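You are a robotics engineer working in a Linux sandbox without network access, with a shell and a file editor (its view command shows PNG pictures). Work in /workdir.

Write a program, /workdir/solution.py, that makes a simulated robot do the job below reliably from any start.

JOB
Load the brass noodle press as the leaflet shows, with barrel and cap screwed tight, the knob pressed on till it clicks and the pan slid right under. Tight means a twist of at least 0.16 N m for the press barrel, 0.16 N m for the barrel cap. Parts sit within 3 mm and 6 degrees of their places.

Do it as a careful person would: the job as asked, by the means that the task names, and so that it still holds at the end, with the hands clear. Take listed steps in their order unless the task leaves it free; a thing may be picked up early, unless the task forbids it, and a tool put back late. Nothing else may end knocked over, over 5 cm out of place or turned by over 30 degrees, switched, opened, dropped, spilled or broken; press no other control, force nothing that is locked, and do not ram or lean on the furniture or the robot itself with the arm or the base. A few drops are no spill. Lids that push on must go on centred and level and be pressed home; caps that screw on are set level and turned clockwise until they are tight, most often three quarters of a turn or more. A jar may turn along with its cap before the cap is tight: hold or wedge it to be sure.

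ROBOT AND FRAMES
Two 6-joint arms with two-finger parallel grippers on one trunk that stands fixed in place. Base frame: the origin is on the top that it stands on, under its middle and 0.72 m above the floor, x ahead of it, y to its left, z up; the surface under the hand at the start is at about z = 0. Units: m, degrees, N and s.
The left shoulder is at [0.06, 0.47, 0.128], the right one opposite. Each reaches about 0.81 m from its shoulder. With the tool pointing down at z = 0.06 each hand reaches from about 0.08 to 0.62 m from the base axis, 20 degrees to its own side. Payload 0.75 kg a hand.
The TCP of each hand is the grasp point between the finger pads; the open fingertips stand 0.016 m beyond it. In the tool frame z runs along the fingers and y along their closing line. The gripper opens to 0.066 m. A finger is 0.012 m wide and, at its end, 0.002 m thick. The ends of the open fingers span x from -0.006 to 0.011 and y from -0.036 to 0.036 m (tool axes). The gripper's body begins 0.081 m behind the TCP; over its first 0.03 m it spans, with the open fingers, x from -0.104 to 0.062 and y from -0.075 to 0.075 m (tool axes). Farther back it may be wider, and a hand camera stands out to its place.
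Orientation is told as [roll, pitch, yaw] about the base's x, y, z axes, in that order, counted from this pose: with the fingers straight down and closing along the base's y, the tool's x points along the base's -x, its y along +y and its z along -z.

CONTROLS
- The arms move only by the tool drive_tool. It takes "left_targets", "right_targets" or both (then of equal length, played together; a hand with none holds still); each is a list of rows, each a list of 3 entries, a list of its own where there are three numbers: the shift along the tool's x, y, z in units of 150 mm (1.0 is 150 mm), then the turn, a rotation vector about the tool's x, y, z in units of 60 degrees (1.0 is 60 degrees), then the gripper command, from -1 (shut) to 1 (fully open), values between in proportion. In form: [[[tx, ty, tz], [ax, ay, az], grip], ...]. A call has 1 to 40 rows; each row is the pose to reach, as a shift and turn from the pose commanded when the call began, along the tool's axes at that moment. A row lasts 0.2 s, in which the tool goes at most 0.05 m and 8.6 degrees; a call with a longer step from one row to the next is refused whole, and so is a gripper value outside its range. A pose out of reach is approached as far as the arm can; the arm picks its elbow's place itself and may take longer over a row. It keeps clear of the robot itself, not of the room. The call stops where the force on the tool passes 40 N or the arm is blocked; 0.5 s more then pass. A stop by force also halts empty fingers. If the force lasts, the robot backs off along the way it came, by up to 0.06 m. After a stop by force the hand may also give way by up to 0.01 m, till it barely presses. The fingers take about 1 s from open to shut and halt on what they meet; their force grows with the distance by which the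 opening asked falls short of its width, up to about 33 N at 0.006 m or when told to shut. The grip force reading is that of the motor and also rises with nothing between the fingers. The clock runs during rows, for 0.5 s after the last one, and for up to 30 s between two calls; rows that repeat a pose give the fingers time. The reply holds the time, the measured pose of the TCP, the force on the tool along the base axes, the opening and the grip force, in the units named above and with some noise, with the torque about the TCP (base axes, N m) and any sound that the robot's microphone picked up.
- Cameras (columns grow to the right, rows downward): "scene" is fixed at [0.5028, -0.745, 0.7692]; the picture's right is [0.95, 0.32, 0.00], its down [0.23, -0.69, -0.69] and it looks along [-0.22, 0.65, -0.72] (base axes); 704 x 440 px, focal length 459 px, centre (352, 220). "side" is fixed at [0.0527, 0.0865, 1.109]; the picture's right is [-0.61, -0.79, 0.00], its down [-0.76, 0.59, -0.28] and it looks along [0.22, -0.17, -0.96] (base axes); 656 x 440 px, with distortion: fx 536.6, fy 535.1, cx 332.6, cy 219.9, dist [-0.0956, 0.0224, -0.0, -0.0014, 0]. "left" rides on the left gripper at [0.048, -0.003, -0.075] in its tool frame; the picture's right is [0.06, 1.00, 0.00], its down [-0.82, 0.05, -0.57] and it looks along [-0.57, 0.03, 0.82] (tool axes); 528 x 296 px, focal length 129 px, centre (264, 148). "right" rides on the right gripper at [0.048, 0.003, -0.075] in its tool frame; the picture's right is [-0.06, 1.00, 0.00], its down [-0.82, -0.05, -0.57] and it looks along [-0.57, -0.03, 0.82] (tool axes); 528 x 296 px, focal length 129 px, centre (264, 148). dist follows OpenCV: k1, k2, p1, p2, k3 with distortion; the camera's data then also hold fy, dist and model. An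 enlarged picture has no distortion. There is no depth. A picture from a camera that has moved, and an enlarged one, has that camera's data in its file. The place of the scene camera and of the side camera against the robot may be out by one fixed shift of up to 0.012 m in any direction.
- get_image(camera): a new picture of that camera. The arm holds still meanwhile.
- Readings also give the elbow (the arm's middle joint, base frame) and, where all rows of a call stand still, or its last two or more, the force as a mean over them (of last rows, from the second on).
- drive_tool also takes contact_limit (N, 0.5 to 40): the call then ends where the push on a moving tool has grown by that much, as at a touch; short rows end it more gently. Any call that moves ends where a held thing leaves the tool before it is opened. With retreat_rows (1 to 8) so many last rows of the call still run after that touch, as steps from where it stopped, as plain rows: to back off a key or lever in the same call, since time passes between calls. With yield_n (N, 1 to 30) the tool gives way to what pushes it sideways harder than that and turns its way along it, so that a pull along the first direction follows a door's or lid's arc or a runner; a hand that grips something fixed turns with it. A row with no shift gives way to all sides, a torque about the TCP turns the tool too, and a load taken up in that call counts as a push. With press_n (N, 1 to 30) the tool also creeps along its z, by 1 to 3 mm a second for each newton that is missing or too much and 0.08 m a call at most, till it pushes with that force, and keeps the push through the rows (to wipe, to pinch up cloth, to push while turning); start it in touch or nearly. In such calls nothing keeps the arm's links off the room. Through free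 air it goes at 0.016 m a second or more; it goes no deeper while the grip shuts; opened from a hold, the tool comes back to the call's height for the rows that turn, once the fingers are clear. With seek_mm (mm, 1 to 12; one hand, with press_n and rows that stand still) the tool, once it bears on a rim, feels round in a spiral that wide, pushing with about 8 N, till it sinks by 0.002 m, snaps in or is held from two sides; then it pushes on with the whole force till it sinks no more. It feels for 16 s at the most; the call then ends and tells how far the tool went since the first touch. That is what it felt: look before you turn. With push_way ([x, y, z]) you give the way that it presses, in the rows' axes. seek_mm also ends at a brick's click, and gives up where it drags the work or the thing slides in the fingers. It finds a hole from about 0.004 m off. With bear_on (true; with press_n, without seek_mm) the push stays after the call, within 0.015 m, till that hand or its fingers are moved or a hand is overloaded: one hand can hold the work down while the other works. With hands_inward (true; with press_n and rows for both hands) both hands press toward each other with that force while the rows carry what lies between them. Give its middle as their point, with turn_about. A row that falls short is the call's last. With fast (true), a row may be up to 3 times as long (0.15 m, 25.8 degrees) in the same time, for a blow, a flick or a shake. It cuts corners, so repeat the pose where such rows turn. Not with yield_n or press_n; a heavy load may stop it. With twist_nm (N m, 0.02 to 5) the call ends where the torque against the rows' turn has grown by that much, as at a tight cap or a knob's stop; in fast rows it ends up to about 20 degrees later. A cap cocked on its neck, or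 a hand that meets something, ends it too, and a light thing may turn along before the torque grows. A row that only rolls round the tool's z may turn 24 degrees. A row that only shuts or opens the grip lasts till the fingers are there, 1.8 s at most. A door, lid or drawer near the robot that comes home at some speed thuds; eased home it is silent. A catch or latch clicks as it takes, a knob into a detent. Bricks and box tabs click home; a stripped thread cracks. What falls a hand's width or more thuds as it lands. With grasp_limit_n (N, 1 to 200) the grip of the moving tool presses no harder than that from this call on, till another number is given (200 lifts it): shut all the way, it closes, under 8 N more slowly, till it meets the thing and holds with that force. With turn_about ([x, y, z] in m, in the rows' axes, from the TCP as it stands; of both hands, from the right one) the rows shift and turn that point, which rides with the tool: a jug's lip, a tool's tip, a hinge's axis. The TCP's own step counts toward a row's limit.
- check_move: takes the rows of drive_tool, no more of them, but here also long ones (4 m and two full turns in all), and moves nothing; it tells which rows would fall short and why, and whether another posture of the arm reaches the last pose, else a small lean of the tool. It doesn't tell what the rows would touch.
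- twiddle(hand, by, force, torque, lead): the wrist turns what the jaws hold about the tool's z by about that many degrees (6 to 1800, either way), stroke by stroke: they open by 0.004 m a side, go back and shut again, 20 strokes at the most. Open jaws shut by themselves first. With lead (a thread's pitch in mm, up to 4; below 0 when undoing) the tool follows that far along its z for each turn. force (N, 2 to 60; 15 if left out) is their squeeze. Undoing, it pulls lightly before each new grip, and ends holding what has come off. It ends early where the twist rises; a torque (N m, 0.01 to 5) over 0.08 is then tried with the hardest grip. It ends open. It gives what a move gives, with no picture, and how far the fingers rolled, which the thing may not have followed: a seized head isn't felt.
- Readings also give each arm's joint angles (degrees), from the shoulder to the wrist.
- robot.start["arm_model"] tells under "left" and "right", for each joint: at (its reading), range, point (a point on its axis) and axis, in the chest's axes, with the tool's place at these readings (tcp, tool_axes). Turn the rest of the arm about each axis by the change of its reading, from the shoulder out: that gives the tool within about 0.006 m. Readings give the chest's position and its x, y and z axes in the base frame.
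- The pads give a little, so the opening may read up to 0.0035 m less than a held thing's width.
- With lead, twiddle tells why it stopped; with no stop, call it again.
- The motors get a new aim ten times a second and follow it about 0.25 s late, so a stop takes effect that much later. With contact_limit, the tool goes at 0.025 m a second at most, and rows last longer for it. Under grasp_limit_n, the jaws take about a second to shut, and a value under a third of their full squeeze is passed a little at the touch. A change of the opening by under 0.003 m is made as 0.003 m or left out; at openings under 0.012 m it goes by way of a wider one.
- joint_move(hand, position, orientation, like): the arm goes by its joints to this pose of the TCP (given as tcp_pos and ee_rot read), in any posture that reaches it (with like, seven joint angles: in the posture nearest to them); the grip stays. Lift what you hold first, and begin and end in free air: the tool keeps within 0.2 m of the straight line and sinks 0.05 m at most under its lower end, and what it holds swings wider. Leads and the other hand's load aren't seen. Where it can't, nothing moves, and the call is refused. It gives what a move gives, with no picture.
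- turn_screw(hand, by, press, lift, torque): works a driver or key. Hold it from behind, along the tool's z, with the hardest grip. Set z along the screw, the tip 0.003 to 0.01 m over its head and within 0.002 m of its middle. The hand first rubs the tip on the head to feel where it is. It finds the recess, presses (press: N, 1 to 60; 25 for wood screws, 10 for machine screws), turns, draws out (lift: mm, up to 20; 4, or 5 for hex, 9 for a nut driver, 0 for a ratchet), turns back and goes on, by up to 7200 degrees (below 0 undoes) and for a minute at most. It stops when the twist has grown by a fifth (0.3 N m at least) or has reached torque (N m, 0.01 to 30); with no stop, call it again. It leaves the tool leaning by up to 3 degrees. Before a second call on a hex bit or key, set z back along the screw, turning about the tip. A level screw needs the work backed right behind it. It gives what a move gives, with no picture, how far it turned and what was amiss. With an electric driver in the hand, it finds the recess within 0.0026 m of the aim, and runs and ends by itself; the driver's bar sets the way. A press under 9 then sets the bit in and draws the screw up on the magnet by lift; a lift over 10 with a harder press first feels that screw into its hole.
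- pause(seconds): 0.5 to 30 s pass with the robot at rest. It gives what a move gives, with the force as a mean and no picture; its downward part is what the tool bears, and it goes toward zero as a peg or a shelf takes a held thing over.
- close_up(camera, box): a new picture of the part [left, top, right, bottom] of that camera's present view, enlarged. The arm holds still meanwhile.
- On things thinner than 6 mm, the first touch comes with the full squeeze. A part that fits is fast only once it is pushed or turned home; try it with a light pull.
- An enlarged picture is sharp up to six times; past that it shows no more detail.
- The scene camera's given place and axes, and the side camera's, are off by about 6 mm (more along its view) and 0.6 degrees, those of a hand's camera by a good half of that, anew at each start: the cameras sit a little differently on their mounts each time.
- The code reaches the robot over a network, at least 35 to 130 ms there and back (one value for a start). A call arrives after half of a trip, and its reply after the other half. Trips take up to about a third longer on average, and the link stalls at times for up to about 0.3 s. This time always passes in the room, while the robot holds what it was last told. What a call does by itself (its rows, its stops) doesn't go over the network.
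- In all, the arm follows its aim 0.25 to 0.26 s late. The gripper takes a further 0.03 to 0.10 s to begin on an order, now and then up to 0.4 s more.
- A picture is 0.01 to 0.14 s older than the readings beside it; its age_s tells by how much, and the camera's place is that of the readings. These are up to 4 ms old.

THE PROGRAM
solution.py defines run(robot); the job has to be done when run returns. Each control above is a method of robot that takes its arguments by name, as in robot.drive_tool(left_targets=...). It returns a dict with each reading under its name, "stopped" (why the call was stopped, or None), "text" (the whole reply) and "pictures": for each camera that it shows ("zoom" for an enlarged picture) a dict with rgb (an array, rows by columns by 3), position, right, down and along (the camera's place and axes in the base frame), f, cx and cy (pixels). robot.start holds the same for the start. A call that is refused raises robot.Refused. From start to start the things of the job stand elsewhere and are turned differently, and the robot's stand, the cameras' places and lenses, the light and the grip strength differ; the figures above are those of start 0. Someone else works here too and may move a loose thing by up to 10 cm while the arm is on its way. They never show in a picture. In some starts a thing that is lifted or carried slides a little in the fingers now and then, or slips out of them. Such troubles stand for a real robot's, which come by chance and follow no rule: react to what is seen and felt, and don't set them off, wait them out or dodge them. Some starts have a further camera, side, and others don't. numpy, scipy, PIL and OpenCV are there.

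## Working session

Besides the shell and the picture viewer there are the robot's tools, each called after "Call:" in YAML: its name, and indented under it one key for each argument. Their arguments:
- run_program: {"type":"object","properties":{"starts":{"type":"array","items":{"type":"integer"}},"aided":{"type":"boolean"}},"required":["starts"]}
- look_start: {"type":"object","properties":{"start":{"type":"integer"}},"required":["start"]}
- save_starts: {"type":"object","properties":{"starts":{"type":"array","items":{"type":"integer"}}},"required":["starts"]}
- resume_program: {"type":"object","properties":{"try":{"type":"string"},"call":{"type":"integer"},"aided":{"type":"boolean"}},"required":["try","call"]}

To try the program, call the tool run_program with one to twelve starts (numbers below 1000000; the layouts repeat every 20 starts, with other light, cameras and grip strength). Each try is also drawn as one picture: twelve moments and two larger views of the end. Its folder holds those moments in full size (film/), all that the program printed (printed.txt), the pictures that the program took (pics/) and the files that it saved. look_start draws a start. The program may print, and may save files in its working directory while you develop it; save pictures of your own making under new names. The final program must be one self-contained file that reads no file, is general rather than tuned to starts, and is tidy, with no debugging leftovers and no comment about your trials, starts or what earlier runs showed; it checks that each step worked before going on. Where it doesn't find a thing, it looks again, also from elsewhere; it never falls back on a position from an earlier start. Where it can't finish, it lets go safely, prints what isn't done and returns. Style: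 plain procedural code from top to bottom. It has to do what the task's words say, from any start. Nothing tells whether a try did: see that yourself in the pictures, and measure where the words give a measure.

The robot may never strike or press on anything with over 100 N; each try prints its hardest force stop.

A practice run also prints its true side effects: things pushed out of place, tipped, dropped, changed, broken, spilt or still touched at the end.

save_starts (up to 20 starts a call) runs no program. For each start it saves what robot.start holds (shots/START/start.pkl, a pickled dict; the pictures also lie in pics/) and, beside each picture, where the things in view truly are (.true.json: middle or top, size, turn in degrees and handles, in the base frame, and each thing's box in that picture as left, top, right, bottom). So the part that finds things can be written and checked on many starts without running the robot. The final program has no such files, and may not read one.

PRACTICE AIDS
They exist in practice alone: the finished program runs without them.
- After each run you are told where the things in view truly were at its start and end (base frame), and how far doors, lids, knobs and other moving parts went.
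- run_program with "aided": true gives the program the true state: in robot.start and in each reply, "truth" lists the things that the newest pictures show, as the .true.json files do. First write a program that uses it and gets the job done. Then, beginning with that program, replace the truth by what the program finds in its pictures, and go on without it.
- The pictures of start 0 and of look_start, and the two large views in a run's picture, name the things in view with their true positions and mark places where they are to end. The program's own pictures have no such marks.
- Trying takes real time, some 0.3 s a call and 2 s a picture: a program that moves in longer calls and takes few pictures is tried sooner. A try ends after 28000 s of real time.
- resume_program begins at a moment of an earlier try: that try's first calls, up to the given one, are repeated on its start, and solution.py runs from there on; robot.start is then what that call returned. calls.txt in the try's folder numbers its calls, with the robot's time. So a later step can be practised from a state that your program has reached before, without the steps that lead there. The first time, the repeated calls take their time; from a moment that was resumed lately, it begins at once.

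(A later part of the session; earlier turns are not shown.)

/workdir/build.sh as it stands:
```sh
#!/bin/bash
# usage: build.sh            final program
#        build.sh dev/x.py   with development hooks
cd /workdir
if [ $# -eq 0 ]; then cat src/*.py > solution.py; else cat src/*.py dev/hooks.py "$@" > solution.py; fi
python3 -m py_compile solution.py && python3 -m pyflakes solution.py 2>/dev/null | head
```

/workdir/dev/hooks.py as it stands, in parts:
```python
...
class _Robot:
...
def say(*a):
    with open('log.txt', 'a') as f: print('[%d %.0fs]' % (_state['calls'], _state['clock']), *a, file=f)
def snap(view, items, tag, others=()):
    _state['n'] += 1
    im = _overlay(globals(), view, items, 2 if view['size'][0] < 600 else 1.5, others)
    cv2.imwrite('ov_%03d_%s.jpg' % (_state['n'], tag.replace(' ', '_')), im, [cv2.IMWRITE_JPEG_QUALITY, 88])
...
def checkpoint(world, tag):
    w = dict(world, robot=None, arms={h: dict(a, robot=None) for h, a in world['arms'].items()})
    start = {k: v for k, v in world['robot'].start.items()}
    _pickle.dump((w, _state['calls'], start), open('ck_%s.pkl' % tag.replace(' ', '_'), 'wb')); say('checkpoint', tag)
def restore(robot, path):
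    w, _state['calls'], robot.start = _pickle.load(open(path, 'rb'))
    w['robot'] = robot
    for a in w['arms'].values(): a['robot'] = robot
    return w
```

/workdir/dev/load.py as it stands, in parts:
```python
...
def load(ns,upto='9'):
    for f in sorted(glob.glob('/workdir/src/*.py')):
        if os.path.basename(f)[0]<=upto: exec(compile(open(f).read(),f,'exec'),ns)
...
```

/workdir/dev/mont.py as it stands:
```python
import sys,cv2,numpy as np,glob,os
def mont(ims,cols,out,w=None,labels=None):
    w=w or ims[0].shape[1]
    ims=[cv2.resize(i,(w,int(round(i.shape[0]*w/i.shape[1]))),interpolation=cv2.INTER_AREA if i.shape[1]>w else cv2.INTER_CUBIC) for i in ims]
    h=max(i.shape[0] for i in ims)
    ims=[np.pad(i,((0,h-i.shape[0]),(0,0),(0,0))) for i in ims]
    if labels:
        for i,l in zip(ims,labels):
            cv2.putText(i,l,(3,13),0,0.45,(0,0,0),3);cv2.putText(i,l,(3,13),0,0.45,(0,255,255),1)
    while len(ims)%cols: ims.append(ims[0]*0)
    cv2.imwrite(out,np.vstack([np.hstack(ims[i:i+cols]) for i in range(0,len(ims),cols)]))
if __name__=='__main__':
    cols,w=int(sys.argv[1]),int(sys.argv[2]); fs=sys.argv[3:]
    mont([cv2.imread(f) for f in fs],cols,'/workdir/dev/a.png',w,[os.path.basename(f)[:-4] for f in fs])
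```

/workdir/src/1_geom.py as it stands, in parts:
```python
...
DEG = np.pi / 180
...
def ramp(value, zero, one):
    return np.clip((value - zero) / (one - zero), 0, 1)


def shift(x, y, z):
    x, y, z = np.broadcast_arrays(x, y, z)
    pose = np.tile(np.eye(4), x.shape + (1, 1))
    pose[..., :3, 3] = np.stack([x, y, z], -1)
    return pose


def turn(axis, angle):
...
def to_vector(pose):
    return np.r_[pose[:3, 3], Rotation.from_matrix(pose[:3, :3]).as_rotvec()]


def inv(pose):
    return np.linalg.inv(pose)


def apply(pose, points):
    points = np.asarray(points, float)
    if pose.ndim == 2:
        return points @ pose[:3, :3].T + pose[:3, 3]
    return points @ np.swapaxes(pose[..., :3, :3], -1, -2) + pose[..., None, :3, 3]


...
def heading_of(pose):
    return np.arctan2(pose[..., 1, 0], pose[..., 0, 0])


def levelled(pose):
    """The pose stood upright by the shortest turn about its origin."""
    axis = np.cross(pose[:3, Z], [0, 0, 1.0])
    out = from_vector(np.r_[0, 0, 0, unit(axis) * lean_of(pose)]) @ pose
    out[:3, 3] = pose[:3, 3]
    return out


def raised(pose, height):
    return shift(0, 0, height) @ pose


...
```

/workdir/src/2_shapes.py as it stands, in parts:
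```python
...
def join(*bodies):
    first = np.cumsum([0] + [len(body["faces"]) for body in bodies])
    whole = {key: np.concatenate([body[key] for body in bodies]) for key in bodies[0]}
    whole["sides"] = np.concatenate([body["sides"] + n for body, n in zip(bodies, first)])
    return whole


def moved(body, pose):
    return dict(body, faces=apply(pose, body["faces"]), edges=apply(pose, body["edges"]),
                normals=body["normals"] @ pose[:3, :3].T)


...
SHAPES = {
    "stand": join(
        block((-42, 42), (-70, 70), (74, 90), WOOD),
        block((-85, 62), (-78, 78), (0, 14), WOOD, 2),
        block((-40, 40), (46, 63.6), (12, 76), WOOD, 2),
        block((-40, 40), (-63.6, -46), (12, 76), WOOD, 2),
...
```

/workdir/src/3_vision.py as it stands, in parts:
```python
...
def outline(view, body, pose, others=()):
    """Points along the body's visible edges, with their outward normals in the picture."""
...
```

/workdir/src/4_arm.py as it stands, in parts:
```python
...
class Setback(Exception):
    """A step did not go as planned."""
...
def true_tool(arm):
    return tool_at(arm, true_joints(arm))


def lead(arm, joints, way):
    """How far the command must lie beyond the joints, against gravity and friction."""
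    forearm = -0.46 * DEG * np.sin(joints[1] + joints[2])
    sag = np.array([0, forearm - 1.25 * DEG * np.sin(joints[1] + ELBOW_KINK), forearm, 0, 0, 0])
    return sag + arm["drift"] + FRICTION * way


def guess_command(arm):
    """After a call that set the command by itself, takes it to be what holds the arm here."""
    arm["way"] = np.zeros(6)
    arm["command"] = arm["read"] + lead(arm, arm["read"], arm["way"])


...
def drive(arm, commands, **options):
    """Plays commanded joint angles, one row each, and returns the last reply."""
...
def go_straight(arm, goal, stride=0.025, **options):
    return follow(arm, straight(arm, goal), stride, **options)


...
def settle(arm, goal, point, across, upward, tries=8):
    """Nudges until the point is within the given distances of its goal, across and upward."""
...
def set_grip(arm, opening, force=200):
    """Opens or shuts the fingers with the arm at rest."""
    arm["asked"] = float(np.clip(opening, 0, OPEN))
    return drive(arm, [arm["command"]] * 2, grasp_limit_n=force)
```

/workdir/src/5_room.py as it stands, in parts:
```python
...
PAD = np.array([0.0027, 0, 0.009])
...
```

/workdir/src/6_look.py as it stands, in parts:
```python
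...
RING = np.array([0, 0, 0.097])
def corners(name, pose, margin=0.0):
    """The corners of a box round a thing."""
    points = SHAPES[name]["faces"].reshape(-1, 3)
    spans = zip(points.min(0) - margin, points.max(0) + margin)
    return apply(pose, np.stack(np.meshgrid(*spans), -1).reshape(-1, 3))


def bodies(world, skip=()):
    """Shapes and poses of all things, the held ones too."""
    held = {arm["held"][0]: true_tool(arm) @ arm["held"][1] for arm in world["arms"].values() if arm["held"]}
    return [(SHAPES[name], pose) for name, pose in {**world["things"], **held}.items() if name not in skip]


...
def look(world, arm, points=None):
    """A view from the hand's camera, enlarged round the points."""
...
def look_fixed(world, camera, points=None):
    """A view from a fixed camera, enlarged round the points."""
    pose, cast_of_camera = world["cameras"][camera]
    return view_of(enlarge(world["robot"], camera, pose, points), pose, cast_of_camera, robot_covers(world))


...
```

View /workdir/dev/a.png

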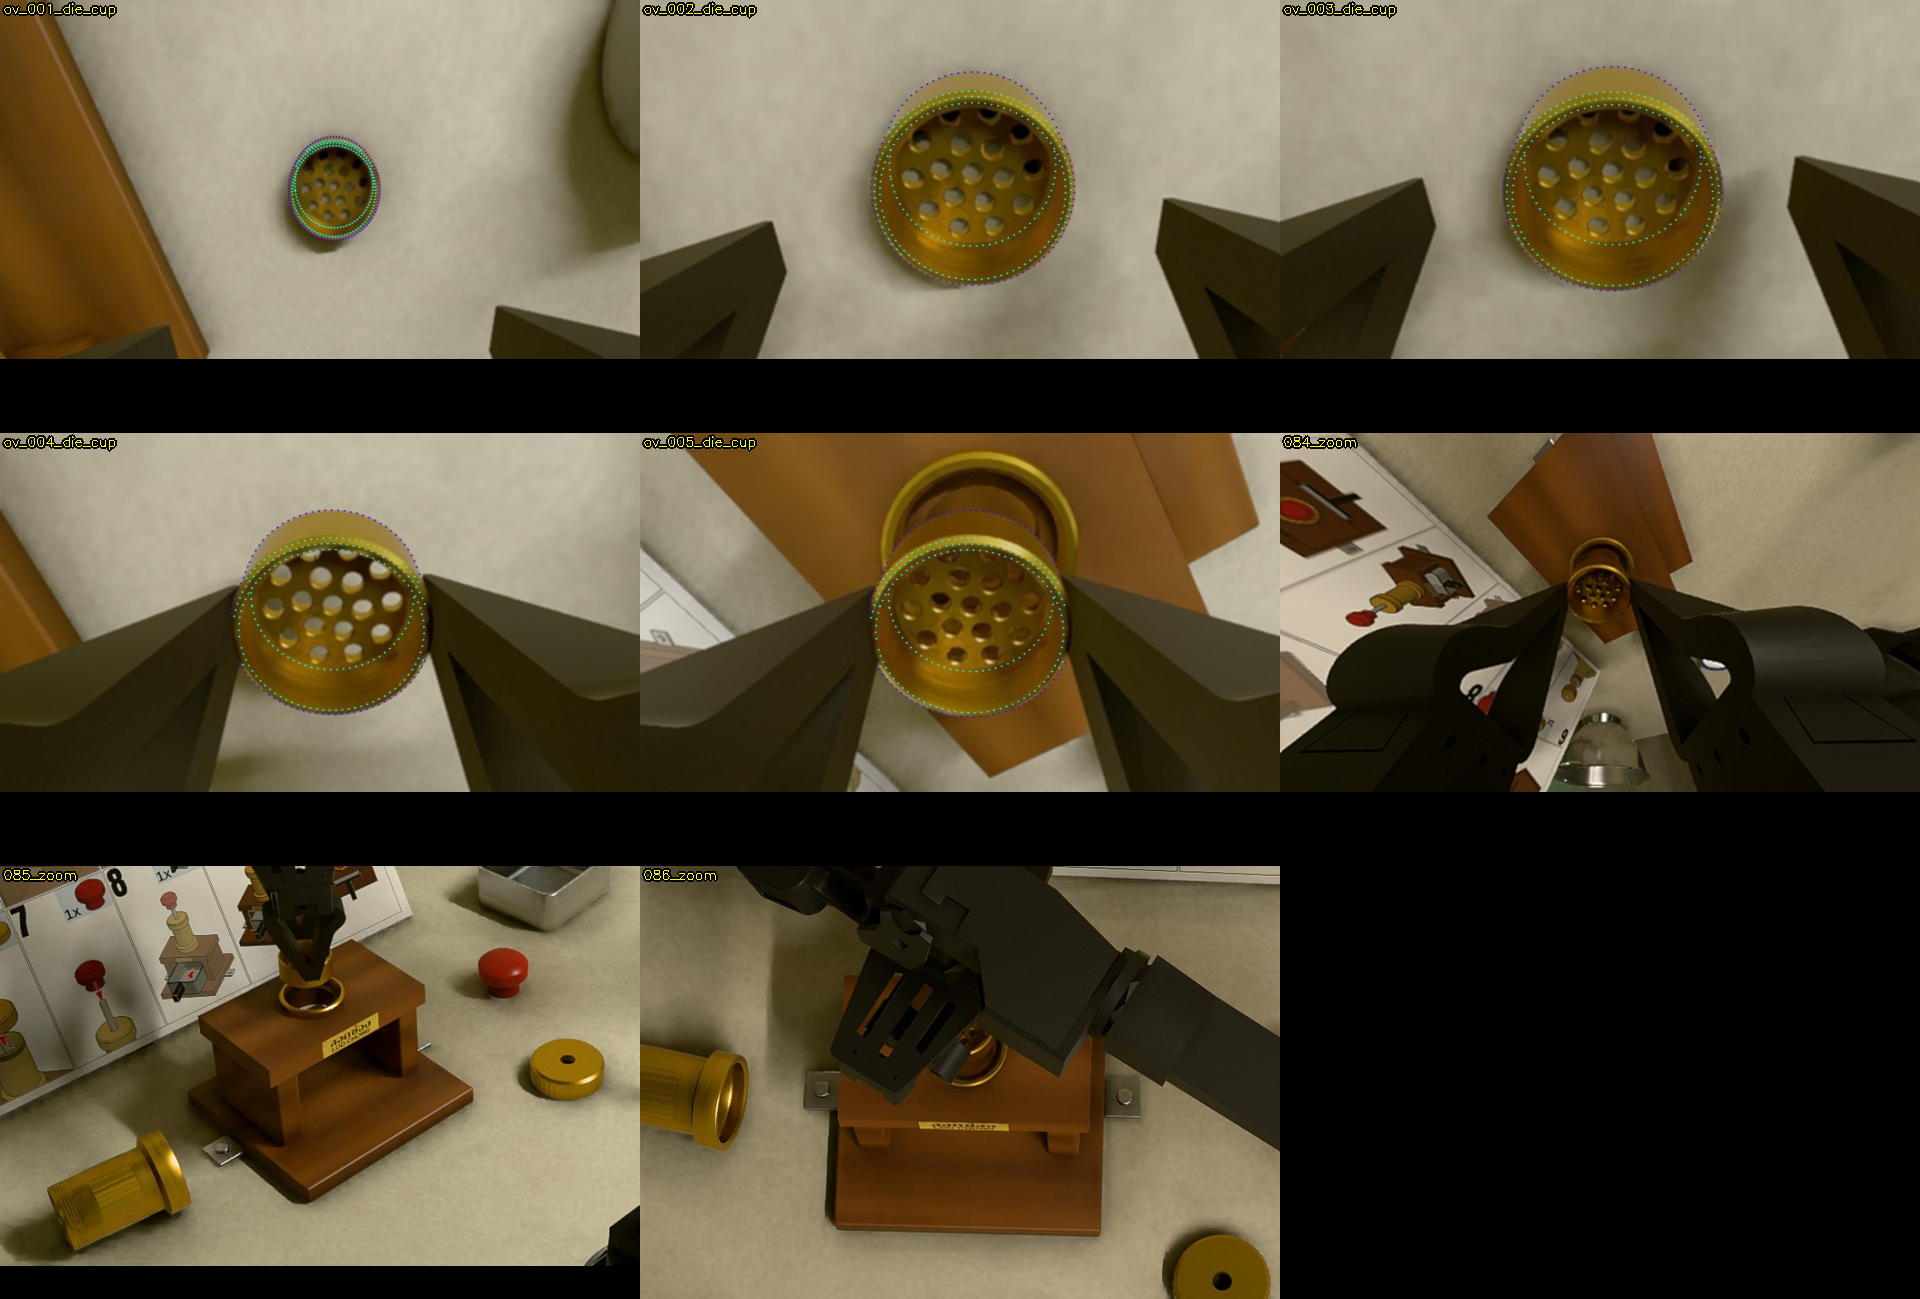

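```bash
cd /workdir; cat >> src/8_handle.py <<'E'


# ---------------------------------------------------------------- fitting parts together

def press_so_far(world):
    """The stand and the parts fitted to it, as one body in the stand's frame."""
    things = world["things"]
    return join(SHAPES["stand"], *[moved(SHAPES[name], inv(things["stand"]) @ things[name]) for name in world["fitted"]])


def views_of_work(world, arm, points):
    """Views of points at the press, each camera set right by the press's outline. The hand's comes first."""
    stand, press = world["things"]["stand"], press_so_far(world)
    others = bodies(world, ["stand", *world["fitted"]])
    views = []
    for camera in [None, *world["cameras"]]:
        view = look(world, arm, points) if camera is None else look_fixed(world, camera, points)
        found = fit([view], press, stand, [0.002] * 3 + [0.006] * 3, 0.003, others, shift(*np.mean(points, 0)))
        view["error"] = stand @ inv(found["pose"]) if found["score"] > 0.35 else np.eye(4)
        view["pose"] = view["error"] @ view["pose"]
        view["covers"] = [(body, view["error"] @ pose) for body, pose in view["covers"]]
        if camera is None or found["score"] > 0.35:
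            views.append(view)
    return views


def aim(world, arm, seat):
    """Looks at the held part and the press together; returns the tool pose that would seat the part."""
    name, pose = arm["held"]
    points = np.concatenate([corners(name, true_tool(arm) @ pose, 0.01), corners(name, seat, 0.025)])
    views = views_of_work(world, arm, points)
    tool = views[0]["error"] @ true_tool(arm)
    found = fit(views, SHAPES[name], tool @ pose, [0.002, 0.001, 0.002, 0.01, 0.03, 0.02], 0.003,
                bodies(world, [name]), tool @ shift(*PAD))
    if found["score"] < 0.35:
        raise Setback(f"the {name} does not show in the fingers")
    arm["held"] = name, inv(tool) @ found["pose"]
    spin = heading_of(levelled(inv(seat) @ found["pose"]))
    return inv(views[0]["error"]) @ seat @ turn(Z, spin) @ inv(arm["held"][1])
E
cat > dev/dbg.py <<'E'
_fit=fit
_tag=[None]
def fit(views,body,pose,spread,reach,others=(),pivot=None):
    f=_fit(views,body,pose,spread,reach,others,pivot)
    if _tag[0]:
        name=[n for n in SHAPES if SHAPES[n] is body]
        name=name[0] if name else 'work'
        m=np.zeros(3) if name in SHAPES else apply(inv(pose),pivot[:3,3]) if pivot is not None else RING
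        say(' fit',name,'%.2f n%d'%(f['score'],f['count']),'moved',(apply(f['pose'],m)-apply(pose,m))*1000,to_vector(f['pose']@inv(pose))[3:]/DEG,'sd',np.sqrt(np.diag(np.linalg.inv(f['known'])))*np.r_[[1000]*3,[1/DEG]*3])
        if _tag[0]>1:
            for v in views: snap(v,[(body,f['pose'])],name,others)
    return f
_nudge=nudge
def nudge(arm,goal,point,free=True):
    m0=apply(true_tool(arm),point)-apply(goal,point); r0=arm['read']; c0=arm['command']
    r=_nudge(arm,goal,point,free)
    if _tag[0]: say('  nudge',m0*1000,'->',(apply(true_tool(arm),point)-apply(goal,point))*1000,'rot',to_vector(true_tool(arm)@inv(goal))[3:]/DEG,'dq',(arm['read']-r0)/DEG,'c-q',(arm['command']-arm['read']-lead(arm,arm['read'],0*r0))/DEG,'F',np.array(r[arm['hand']+'_ft_force']))
    return r
E
cat > dev/exp3.py <<'E'
def run(robot):
    robot=_Robot(robot); world=restore(robot,'/workdir/runs/013_start2/ck_hover.pkl'); _tag[0]=2
    arm=world['arms']['right']; name='die cup'; S=world['things']['stand']
    seat=S@shift(0,0,0.097)
    for k in range(2):
        goal=aim(world,arm,seat); foot=arm['held'][1][:3,3]
        settle(arm,raised(goal,.004),foot,.0004,.001)
    goal=aim(world,arm,seat); foot=arm['held'][1][:3,3]
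    for h in np.arange(.002,-.015,-.002):
        nudge(arm,raised(goal,h),foot,False)
    goal=aim(world,arm,seat)
    say('foot',apply(inv(S),apply(S@shift(0,0,.097)@(arm['held'][1]@inv(arm['held'][1])),[0,0,0]))*1000,(apply(true_tool(arm),foot)-apply(goal,foot))*1000)
    set_grip(arm,0.05)
    go_straight(arm,raised(true_tool(arm),.05))
    arm['held']=None
    look(world,arm,corners('stand',S))
    checkpoint(world,'die')
E
./build.sh dev/dbg.py dev/exp3.py
```

```text
(no output)
```

Call:
resume_program:
  try: "013_start2"
  call: 70
  aided: true

```text
start 2: the program ran to its end; ended at 123 s after 37 calls; force stops 0; side effects: none; picture: runs/014_start2/film.png
truly, at the start (base frame, m): die cup middle [0.16, 0.015, 0.009], turned -82.0 degrees; pandan dough middle [0.336, 0.281, 0.023], turned 105.0 degrees; piston middle [0.132, -0.195, 0.044], turned 1.0 degrees; catch pan middle [0.414, -0.344, 0.02], turned 8.0 degrees; press barrel middle [0.321, 0.177, 0.026], turned 78.0 degrees; barrel cap middle [0.217, -0.149, 0.009], turned -159.0 degrees; push knob middle [0.334, -0.193, 0.016], turned 24.0 degrees; leaflet middle [0.565, 0.0, 0.133], turned -91.0 degrees; flat dough saucer middle [0.24, 0.3, 0.003], turned -90.0 degrees
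truly, at the end (base frame, m): die cup middle [0.331, 0.0, 0.099], turned -103.0 degrees; pandan dough middle [0.336, 0.281, 0.023], turned 105.0 degrees; piston middle [0.132, -0.195, 0.044], turned 1.0 degrees; catch pan middle [0.414, -0.344, 0.02], turned 8.0 degrees; press barrel middle [0.321, 0.177, 0.026], turned 78.0 degrees; barrel cap middle [0.217, -0.149, 0.009], turned -159.0 degrees; push knob middle [0.334, -0.193, 0.016], turned 24.0 degrees; leaflet middle [0.565, 0.0, 0.133], turned -91.0 degrees; flat dough saucer middle [0.24, 0.3, 0.003], turned -90.0 degrees
```

```bash
cd /workdir/runs/014_start2; cat log.txt; python3 ../../dev/mont.py 3 640 $(ls ov_*.jpg | sed -n '1,6p;19,24p') $(ls pics/*.png | tail -1)
```

```text
[71 100s]  fit work 0.90 n171 moved [ 0.04 -0.11 -1.08] [-0.06  0.29  0.08] sd [0.16 0.15 0.27 0.2  0.13 0.15]
[72 100s]  fit work 0.81 n260 moved [-0.73  0.62  0.85] [-0.    0.11 -0.05] sd [0.5  0.35 0.46 0.06 0.08 0.09]
[73 100s]  fit work 0.71 n83 moved [-0.16 -0.03 -0.04] [-0.02 -0.1  -0.  ] sd [0.38 0.17 1.21 0.11 0.28 0.12]
[73 100s]  fit die cup 0.82 n136 moved [ 0.31 -0.07  0.06] [ 1.24 -0.83  0.  ] sd [0.12 0.08 0.14 0.42 0.42 1.08]
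[74 101s]   nudge [ 3.2   1.23 12.2 ] -> [-2.29  0.9  -2.85] rot [0.03 0.35 0.27] dq [ 0.48  0.32  2.32  0.01 -1.44  0.2 ] c-q [ 0.01  0.77  0.22  0.05 -0.02 -0.14] F [2.8 2.9 2.3]
[75 102s]   nudge [-2.29  0.9  -2.85] -> [ 0.09  0.22 -1.96] rot [0.12 0.3  0.06] dq [-0.26  0.08 -0.31 -0.    0.13 -0.05] c-q [-0.16 -1.   -0.35  0.03 -0.25  0.08] F [ 0.6  2.  -2.8]
[76 103s]   nudge [ 0.09  0.22 -1.96] -> [-0.22 -0.9  -0.14] rot [0.03 0.35 0.05] dq [-0.03 -0.22  0.05  0.    0.27 -0.02] c-q [-0.05 -0.82  0.53  0.01 -0.33  0.03] F [ 2.3  3.5 -1.4]
[77 103s]   nudge [-0.22 -0.9   0.  ] -> [-1.01 -0.4   0.1 ] rot [0.03 0.36 0.24] dq [ 0.1   0.02 -0.06  0.    0.04 -0.1 ] c-q [ 0.12  0.87 -0.62  0.01 -0.07  0.11] F [-4.8 -8.4 -3. ]
[78 104s]   nudge [-1.01 -0.4   0.  ] -> [0.16 0.94 2.34] rot [0.37 0.15 0.24] dq [-0.03  0.09 -0.61 -0.    0.12 -0.03] c-q [-0.18  0.83 -0.28  0.01 -0.14  0.03] F [-5.1 -6.3 -2.9]
[79 105s]   nudge [0.16 0.94 2.3 ] -> [-0.68 -0.81  0.19] rot [-0.23  0.51  0.21] dq [-0.02  0.23  0.    0.01  0.47  0.01] c-q [-0.17  0.74  0.63 -0.01 -0.48 -0.  ] F [-2.7 -4.5 -0.3]
[80 106s]   nudge [-0.68 -0.81 -0.  ] -> [-0.78 -1.3  -1.96] rot [-0.45  0.53  0.22] dq [ 0.02  0.08  0.23 -0.1  -0.11  0.02] c-q [-0.12 -0.98  0.6   0.1  -0.55 -0.01] F [-0.1 -1.5 -4.3]
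[81 106s]   nudge [-0.78 -1.3  -1.76] -> [0.29 0.72 1.13] rot [0.11 0.31 0.22] dq [-0.03  0.02 -0.59  0.09 -0.02 -0.03] c-q [-0.01  0.81 -0.39 -0.09 -0.1   0.03] F [-5.8 -8.9 -3.8]
[82 106s]  fit work 0.89 n159 moved [ 0.1   0.14 -0.89] [-0.07  0.26  0.06] sd [0.16 0.14 0.25 0.19 0.14 0.16]
[83 106s]  fit work 0.81 n240 moved [-0.7   0.59  0.81] [-0.01  0.11 -0.06] sd [0.51 0.35 0.47 0.06 0.08 0.09]
[84 106s]  fit work 0.76 n71 moved [-0.11 -0.03 -0.19] [-0.04 -0.1  -0.03] sd [0.37 0.17 1.23 0.12 0.27 0.13]
[84 106s]  fit die cup 0.60 n132 moved [ 0.17 -0.    0.18] [-0.23  0.04  0.05] sd [0.13 0.09 0.16 0.47 0.42 1.1 ]
[85 108s]   nudge [0.36 0.47 1.12] -> [ 0.23 -0.41 -0.86] rot [-0.07  0.24  0.04] dq [ 0.01 -0.4   1.1  -0.1  -0.8  -0.04] c-q [-0.02 -0.88  0.55  0.1  -0.32  0.04] F [ 7.9 13.4  1. ]
[86 109s]   nudge [ 0.23 -0.41 -0.86] -> [0.8  0.78 3.25] rot [ 0.61 -0.17  0.16] dq [ 0.01 -0.52  0.15 -0.01 -0.42 -0.11] c-q [ 0.18 -0.53 -0.62  0.01  0.3   0.11] F [ 4.5  7.9 -0.1]
[87 110s]   nudge [0.8  0.78 3.25] -> [-0.85 -1.5  -2.34] rot [-0.08  0.25  0.27] dq [ 0.03  0.06  0.96  0.01 -0.22 -0.09] c-q [ 0.16  0.88  0.08 -0.01  0.16  0.09] F [-0.9 -2.1 -0.5]
[88 110s]   nudge [-0.85 -1.5  -2.34] -> [1.47 2.32 5.19] rot [ 0.95 -0.36  0.36] dq [-0.01  0.01 -1.46 -0.01  0.26 -0.09] c-q [ 0.09  0.4   0.1   0.01 -0.29  0.09] F [-1.2 -2.9 -0.8]
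[89 111s]   nudge [1.47 2.32 5.19] -> [ 0.25 -0.18  0.22] rot [ 0.21 -0.04  0.36] dq [ 0.02  0.06  0.85 -0.09 -0.11  0.01] c-q [ 0.03  0.86  0.42  0.09  0.09 -0.01] F [0.4 1.2 1.4]
[90 111s]  fit work 0.91 n151 moved [ 0.06  0.12 -1.13] [-0.11  0.21  0.05] sd [0.16 0.14 0.24 0.2  0.14 0.15]
[91 111s]  fit work 0.82 n238 moved [-0.71  0.58  0.8 ] [-0.01  0.11 -0.07] sd [0.51 0.35 0.47 0.06 0.08 0.09]
[92 111s]  fit work 0.82 n71 moved [-0.11 -0.04 -0.19] [-0.04 -0.09 -0.03] sd [0.37 0.17 1.2  0.12 0.28 0.12]
[92 111s]  fit die cup 0.64 n128 moved [-0.16 -0.02 -0.6 ] [ 0.31 -0.24 -0.03] sd [0.12 0.09 0.16 0.45 0.43 1.1 ]
[93 113s]   nudge [ 0.12 -0.18  1.86] -> [-0.28 -0.62  0.15] rot [-0.21  0.24  0.13] dq [ 0.01  0.92 -1.32  0.01  1.31 -0.12] c-q [ 0.17  0.64 -0.19 -0.01 -0.22  0.12] F [ -6.6 -11.2  -4.1]
[94 114s]   nudge [-0.28 -0.62  2.15] -> [ 0.33  0.19 -0.87] rot [-0.12  0.18  0.06] dq [-0.01  0.18  0.26 -0.   -0.54  0.06] c-q [ 0.1  -1.14  0.96  0.   -0.55 -0.06] F [ 7.1 12.3  2. ]
[95 114s]   nudge [0.33 0.19 1.13] -> [ 0.22 -0.01 -1.57] rot [-0.12  0.19  0.09] dq [-0.   -0.08  0.66 -0.   -0.58 -0.03] c-q [ 0.06 -1.07  0.69  0.   -0.36  0.03] F [ 7.9 13.   1.5]
[96 115s]   nudge [ 0.22 -0.01  0.43] -> [-0.37 -0.21 -1.02] rot [-0.35  0.21  0.29] dq [ 0.08  0.1   0.1  -0.1   0.01 -0.11] c-q [ 0.1   0.73  0.42  0.1  -0.13  0.11] F [ 0.  -1.   2.3]
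[97 116s]   nudge [-0.37 -0.21  0.98] -> [-0.37 -0.72 -0.25] rot [-0.13  0.19  0.23] dq [-0.07 -0.38  0.92  0.1  -0.74 -0.01] c-q [-0.12 -0.8   0.44 -0.1  -0.39  0.01] F [ 7.1 13.2  1.8]
[98 117s]   nudge [-0.37 -0.72  1.75] -> [-0.04 -0.15  1.62] rot [0.04 0.1  0.34] dq [-0.   -0.03  0.07  0.   -0.24 -0.11] c-q [-0.08  1.15 -0.84 -0.    0.12  0.11] F [ -5.6 -11.   -1.3]
[99 117s]   nudge [-0.04 -0.15  3.62] -> [0.3  0.32 3.29] rot [ 0.22 -0.    0.36] dq [-0.01 -0.06  0.17 -0.   -0.31 -0.02] c-q [-0.03  0.9   0.94  0.   -0.6   0.02] F [ 4.   7.4 12.2]
[100 118s]   nudge [0.3  0.32 5.29] -> [0.22 0.36 5.28] rot [ 0.3  -0.05  0.37] dq [ 0.01 -0.12  0.22 -0.   -0.2  -0.  ] c-q [-0.02  1.04  1.08  0.   -0.77  0.  ] F [ 3.6  6.7 13.4]
[101 119s]   nudge [0.22 0.36 7.28] -> [0.26 0.43 7.26] rot [ 0.47 -0.15  0.39] dq [ 0.   -0.21  0.38 -0.   -0.37 -0.02] c-q [-0.01  1.26  1.06  0.   -0.77  0.02] F [ 2.   5.1 14.4]
[102 119s]  fit work 0.89 n126 moved [ 0.01  0.25 -1.06] [-0.03  0.22  0.05] sd [0.16 0.13 0.23 0.19 0.14 0.16]
[103 119s]  fit work 0.78 n213 moved [-0.72  0.59  0.8 ] [-0.01  0.11 -0.07] sd [0.51 0.36 0.47 0.06 0.08 0.1 ]
[104 119s]  fit work 0.84 n69 moved [-0.12 -0.02 -0.16] [-0.04 -0.1  -0.  ] sd [0.36 0.16 1.21 0.12 0.28 0.13]
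[104 119s]  fit die cup 0.71 n53 moved [0.32 0.04 0.13] [-0.21 -0.04 -0.04] sd [0.15 0.11 0.21 0.51 0.46 1.11]
[104 119s] foot [ 0.  0. 97.] [ 0.62  0.32 -6.67]
[107 123s] checkpoint die
```

View /workdir/dev/a.png

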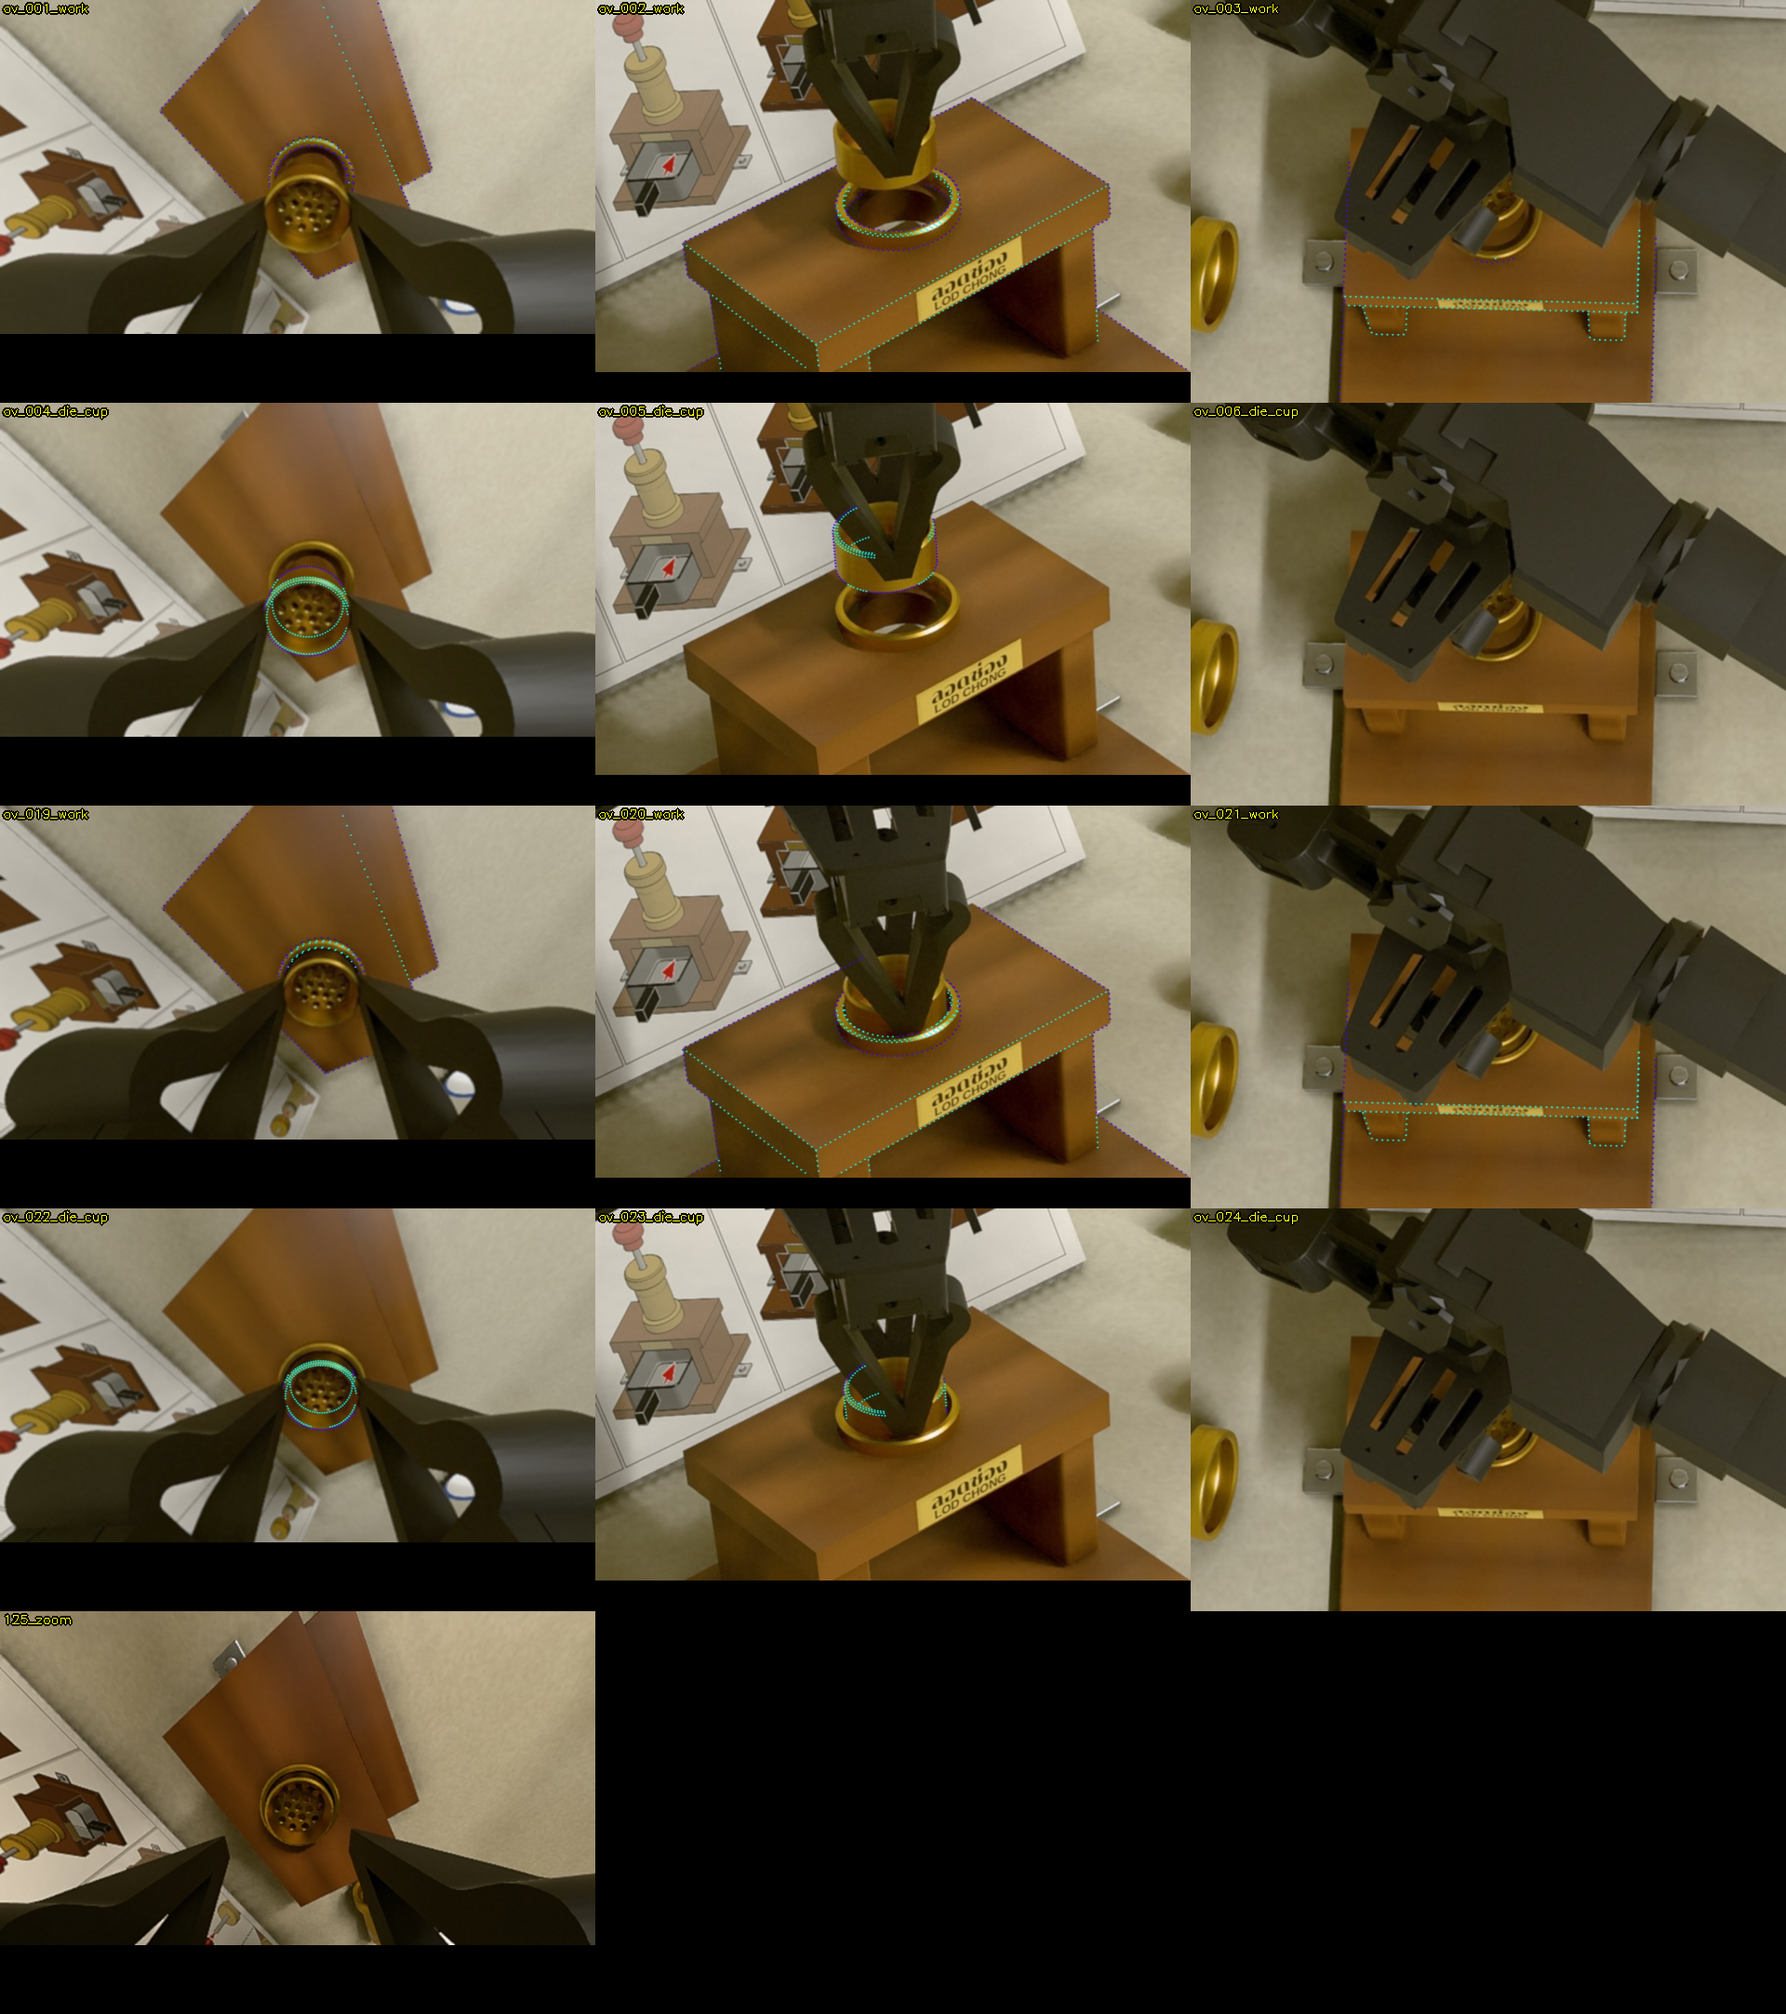

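```bash
cd /workdir; cat > dev/exp4.py <<'E'
def run(robot):
    robot=_Robot(robot); world=restore(robot,'/workdir/runs/014_start2/ck_die.pkl')
    arm=world['arms']['right']; out=[]
    guess_command(arm) if 0 else None
    for j,amp,st in ((0,.6,.04),(1,1.6,.08),(2,1.6,.08),(3,.8,.05),(4,1.2,.06)):
        base=arm['read']+lead(arm,arm['read'],np.zeros(6)); q0=arm['read']
        seq=np.r_[np.arange(0,-amp,-st),np.arange(-amp+ (amp*.5 if j in(1,2) else 0),amp,st)]
        for d in seq:
            c=base.copy(); c[j]+=d*DEG
            drive(arm,[c]); out.append((j,d,(arm['read']-q0)/DEG,true_tool(arm)[:3,3]))
    _pickle.dump(out,open('ramp.pkl','wb'))
E
./build.sh dev/dbg.py dev/exp4.py
```

```text
(no output)
```

Call:
resume_program:
  try: "014_start2"
  call: 107

```text
start 2: the program ran to its end; ended at 319 s after 255 calls; force stops 0; side effects: none; picture: runs/015_start2/film.png
truly, at the start (base frame, m): die cup middle [0.16, 0.015, 0.009], turned -82.0 degrees; pandan dough middle [0.336, 0.281, 0.023], turned 105.0 degrees; piston middle [0.132, -0.195, 0.044], turned 1.0 degrees; catch pan middle [0.414, -0.344, 0.02], turned 8.0 degrees; press barrel middle [0.321, 0.177, 0.026], turned 78.0 degrees; barrel cap middle [0.217, -0.149, 0.009], turned -159.0 degrees; push knob middle [0.334, -0.193, 0.016], turned 24.0 degrees; leaflet middle [0.565, 0.0, 0.133], turned -91.0 degrees; flat dough saucer middle [0.24, 0.3, 0.003], turned -90.0 degrees
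truly, at the end (base frame, m): die cup middle [0.331, 0.0, 0.099], turned -103.0 degrees; pandan dough middle [0.336, 0.281, 0.023], turned 105.0 degrees; piston middle [0.132, -0.195, 0.044], turned 1.0 degrees; catch pan middle [0.414, -0.344, 0.02], turned 8.0 degrees; press barrel middle [0.321, 0.177, 0.026], turned 78.0 degrees; barrel cap middle [0.217, -0.149, 0.009], turned -159.0 degrees; push knob middle [0.334, -0.193, 0.016], turned 24.0 degrees; leaflet middle [0.565, 0.0, 0.133], turned -91.0 degrees; flat dough saucer middle [0.24, 0.3, 0.003], turned -90.0 degrees
```

```bash
cd /workdir; python3 - <<'E'
import pickle,numpy as np
try:
    import matplotlib; matplotlib.use('Agg'); import matplotlib.pyplot as plt
except Exception as e: print(e); plt=None
o=pickle.load(open('runs/015_start2/ramp.pkl','rb'))
np.set_printoptions(precision=2,suppress=True,linewidth=220)
for j in range(5):
    r=[x for x in o if x[0]==j]
    print('J',j+1); print(' '.join('%.2f:%.2f'%(x[1],x[2][j]) for x in r))
    print('  others',np.ptp([x[2] for x in r],axis=0))
E
```

```text
No module named 'matplotlib'
J 1
0.00:-0.01 -0.04:-0.01 -0.08:-0.01 -0.12:-0.01 -0.16:-0.01 -0.20:-0.12 -0.24:-0.19 -0.28:-0.19 -0.32:-0.19 -0.36:-0.29 -0.40:-0.29 -0.44:-0.30 -0.48:-0.39 -0.52:-0.39 -0.56:-0.39 -0.60:-0.51 -0.56:-0.51 -0.52:-0.51 -0.48:-0.52 -0.44:-0.51 -0.40:-0.51 -0.36:-0.51 -0.32:-0.51 -0.28:-0.50 -0.24:-0.50 -0.20:-0.48 -0.16:-0.48 -0.12:-0.41 -0.08:-0.35 -0.04:-0.35 0.00:-0.24 0.04:-0.24 0.08:-0.24 0.12:-0.14 0.16:-0.13 0.20:-0.00 0.24:0.00 0.28:0.06 0.32:0.07 0.36:0.08 0.40:0.18 0.44:0.19 0.48:0.19 0.52:0.30 0.56:0.30
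  others [0.82 0.24 0.56 0.11 0.34 0.32]
J 2
0.00:-0.06 -0.08:-0.01 -0.16:-0.01 -0.24:0.02 -0.32:0.07 -0.40:-0.10 -0.48:-0.16 -0.56:-0.11 -0.64:-0.13 -0.72:-0.07 -0.80:-0.21 -0.88:-0.09 -0.96:-0.27 -1.04:-0.24 -1.12:-0.18 -1.20:-0.17 -1.28:-0.21 -1.36:-0.25 -1.44:-0.34 -1.52:-0.39 -0.80:-0.38 -0.72:-0.37 -0.64:-0.37 -0.56:-0.21 -0.48:-0.30 -0.40:-0.29 -0.32:-0.27 -0.24:-0.37 -0.16:-0.40 -0.08:-0.40 -0.00:-0.40 0.08:-0.42 0.16:-0.31 0.24:-0.46 0.32:-0.42 0.40:-0.42 0.48:-0.39 0.56:-0.26 0.64:-0.26 0.72:-0.28 0.80:-0.25 0.88:-0.25 0.96:0.10 1.04:0.23 1.12:0.28 1.20:0.42 1.28:0.45 1.36:0.41 1.44:0.44 1.52:0.51 1.60:0.58
  others [0.11 1.03 2.19 0.23 1.54 0.17]
J 3
0.00:0.00 -0.08:0.78 -0.16:0.73 -0.24:0.60 -0.32:0.24 -0.40:0.36 -0.48:0.20 -0.56:-0.90 -0.64:-0.69 -0.72:-0.69 -0.80:-0.75 -0.88:-0.79 -0.96:-0.51 -1.04:-0.80 -1.12:-0.40 -1.20:-0.33 -1.28:-0.86 -1.36:-1.04 -1.44:-0.61 -1.52:-0.65 -0.80:0.21 -0.72:0.17 -0.64:0.11 -0.56:0.27 -0.48:0.24 -0.40:0.21 -0.32:0.82 -0.24:1.06 -0.16:0.91 -0.08:0.82 -0.00:0.65 0.08:0.72 0.16:0.32 0.24:0.11 0.32:0.28 0.40:0.73 0.48:0.73 0.56:0.75 0.64:0.79 0.72:0.93 0.80:1.02 0.88:1.34 0.96:1.34 1.04:1.86 1.12:2.25 1.20:1.80 1.28:1.44 1.36:1.34 1.44:1.63 1.52:1.78 1.60:2.10
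  others [0.07 0.58 3.28 0.12 1.36 0.14]
J 4
0.00:0.00 -0.05:-0.00 -0.10:0.00 -0.15:0.00 -0.20:0.00 -0.25:-0.40 -0.30:-0.41 -0.35:-0.41 -0.40:-0.41 -0.45:-0.41 -0.50:-0.41 -0.55:-0.41 -0.60:-0.41 -0.65:-0.41 -0.70:-0.41 -0.75:-0.71 -0.80:-0.71 -0.75:-0.71 -0.70:-0.71 -0.65:-0.71 -0.60:-0.71 -0.55:-0.71 -0.50:-0.70 -0.45:-0.70 -0.40:-0.70 -0.35:-0.70 -0.30:-0.70 -0.25:-0.70 -0.20:-0.70 -0.15:-0.20 -0.10:-0.20 -0.05:-0.20 0.00:-0.20 0.05:-0.20 0.10:-0.20 0.15:-0.20 0.20:-0.20 0.25:-0.20 0.30:-0.20 0.35:-0.20 0.40:-0.20 0.45:0.30 0.50:0.30 0.55:0.30 0.60:0.30 0.65:0.30 0.70:0.30 0.75:0.30
  others [0.1  0.37 0.66 1.01 0.71 0.22]
J 5
0.00:-0.04 -0.06:0.17 -0.12:0.22 -0.18:-0.57 -0.24:-0.57 -0.30:-0.75 -0.36:-0.77 -0.42:-0.73 -0.48:-0.32 -0.54:-0.30 -0.60:-0.22 -0.66:-1.21 -0.72:-1.23 -0.78:-1.39 -0.84:-1.27 -0.90:-1.22 -0.96:-1.38 -1.02:-0.72 -1.08:-0.65 -1.14:-0.82 -1.20:-1.58 -1.14:-1.56 -1.08:-1.58 -1.02:-1.58 -0.96:-1.10 -0.90:-1.03 -0.84:-0.91 -0.78:-0.83 -0.72:-0.81 -0.66:-0.74 -0.60:-1.00 -0.54:-1.00 -0.48:-1.23 -0.42:-1.18 -0.36:-1.09 -0.30:-1.02 -0.24:-0.62 -0.18:-0.57 -0.12:-0.65 -0.06:-0.50 0.00:-0.51 0.06:0.15 0.12:-0.06 0.18:-0.10 0.24:-0.13 0.30:0.04 0.36:0.01 0.42:-0.08 0.48:-0.08 0.54:0.60 0.60:0.12 0.66:0.33 0.72:0.33 0.78:0.64 0.84:0.73 0.90:0.73 0.96:0.73 1.02:0.58 1.08:0.56 1.14:0.42
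  others [0.12 0.51 1.54 0.21 2.31 0.37]
```

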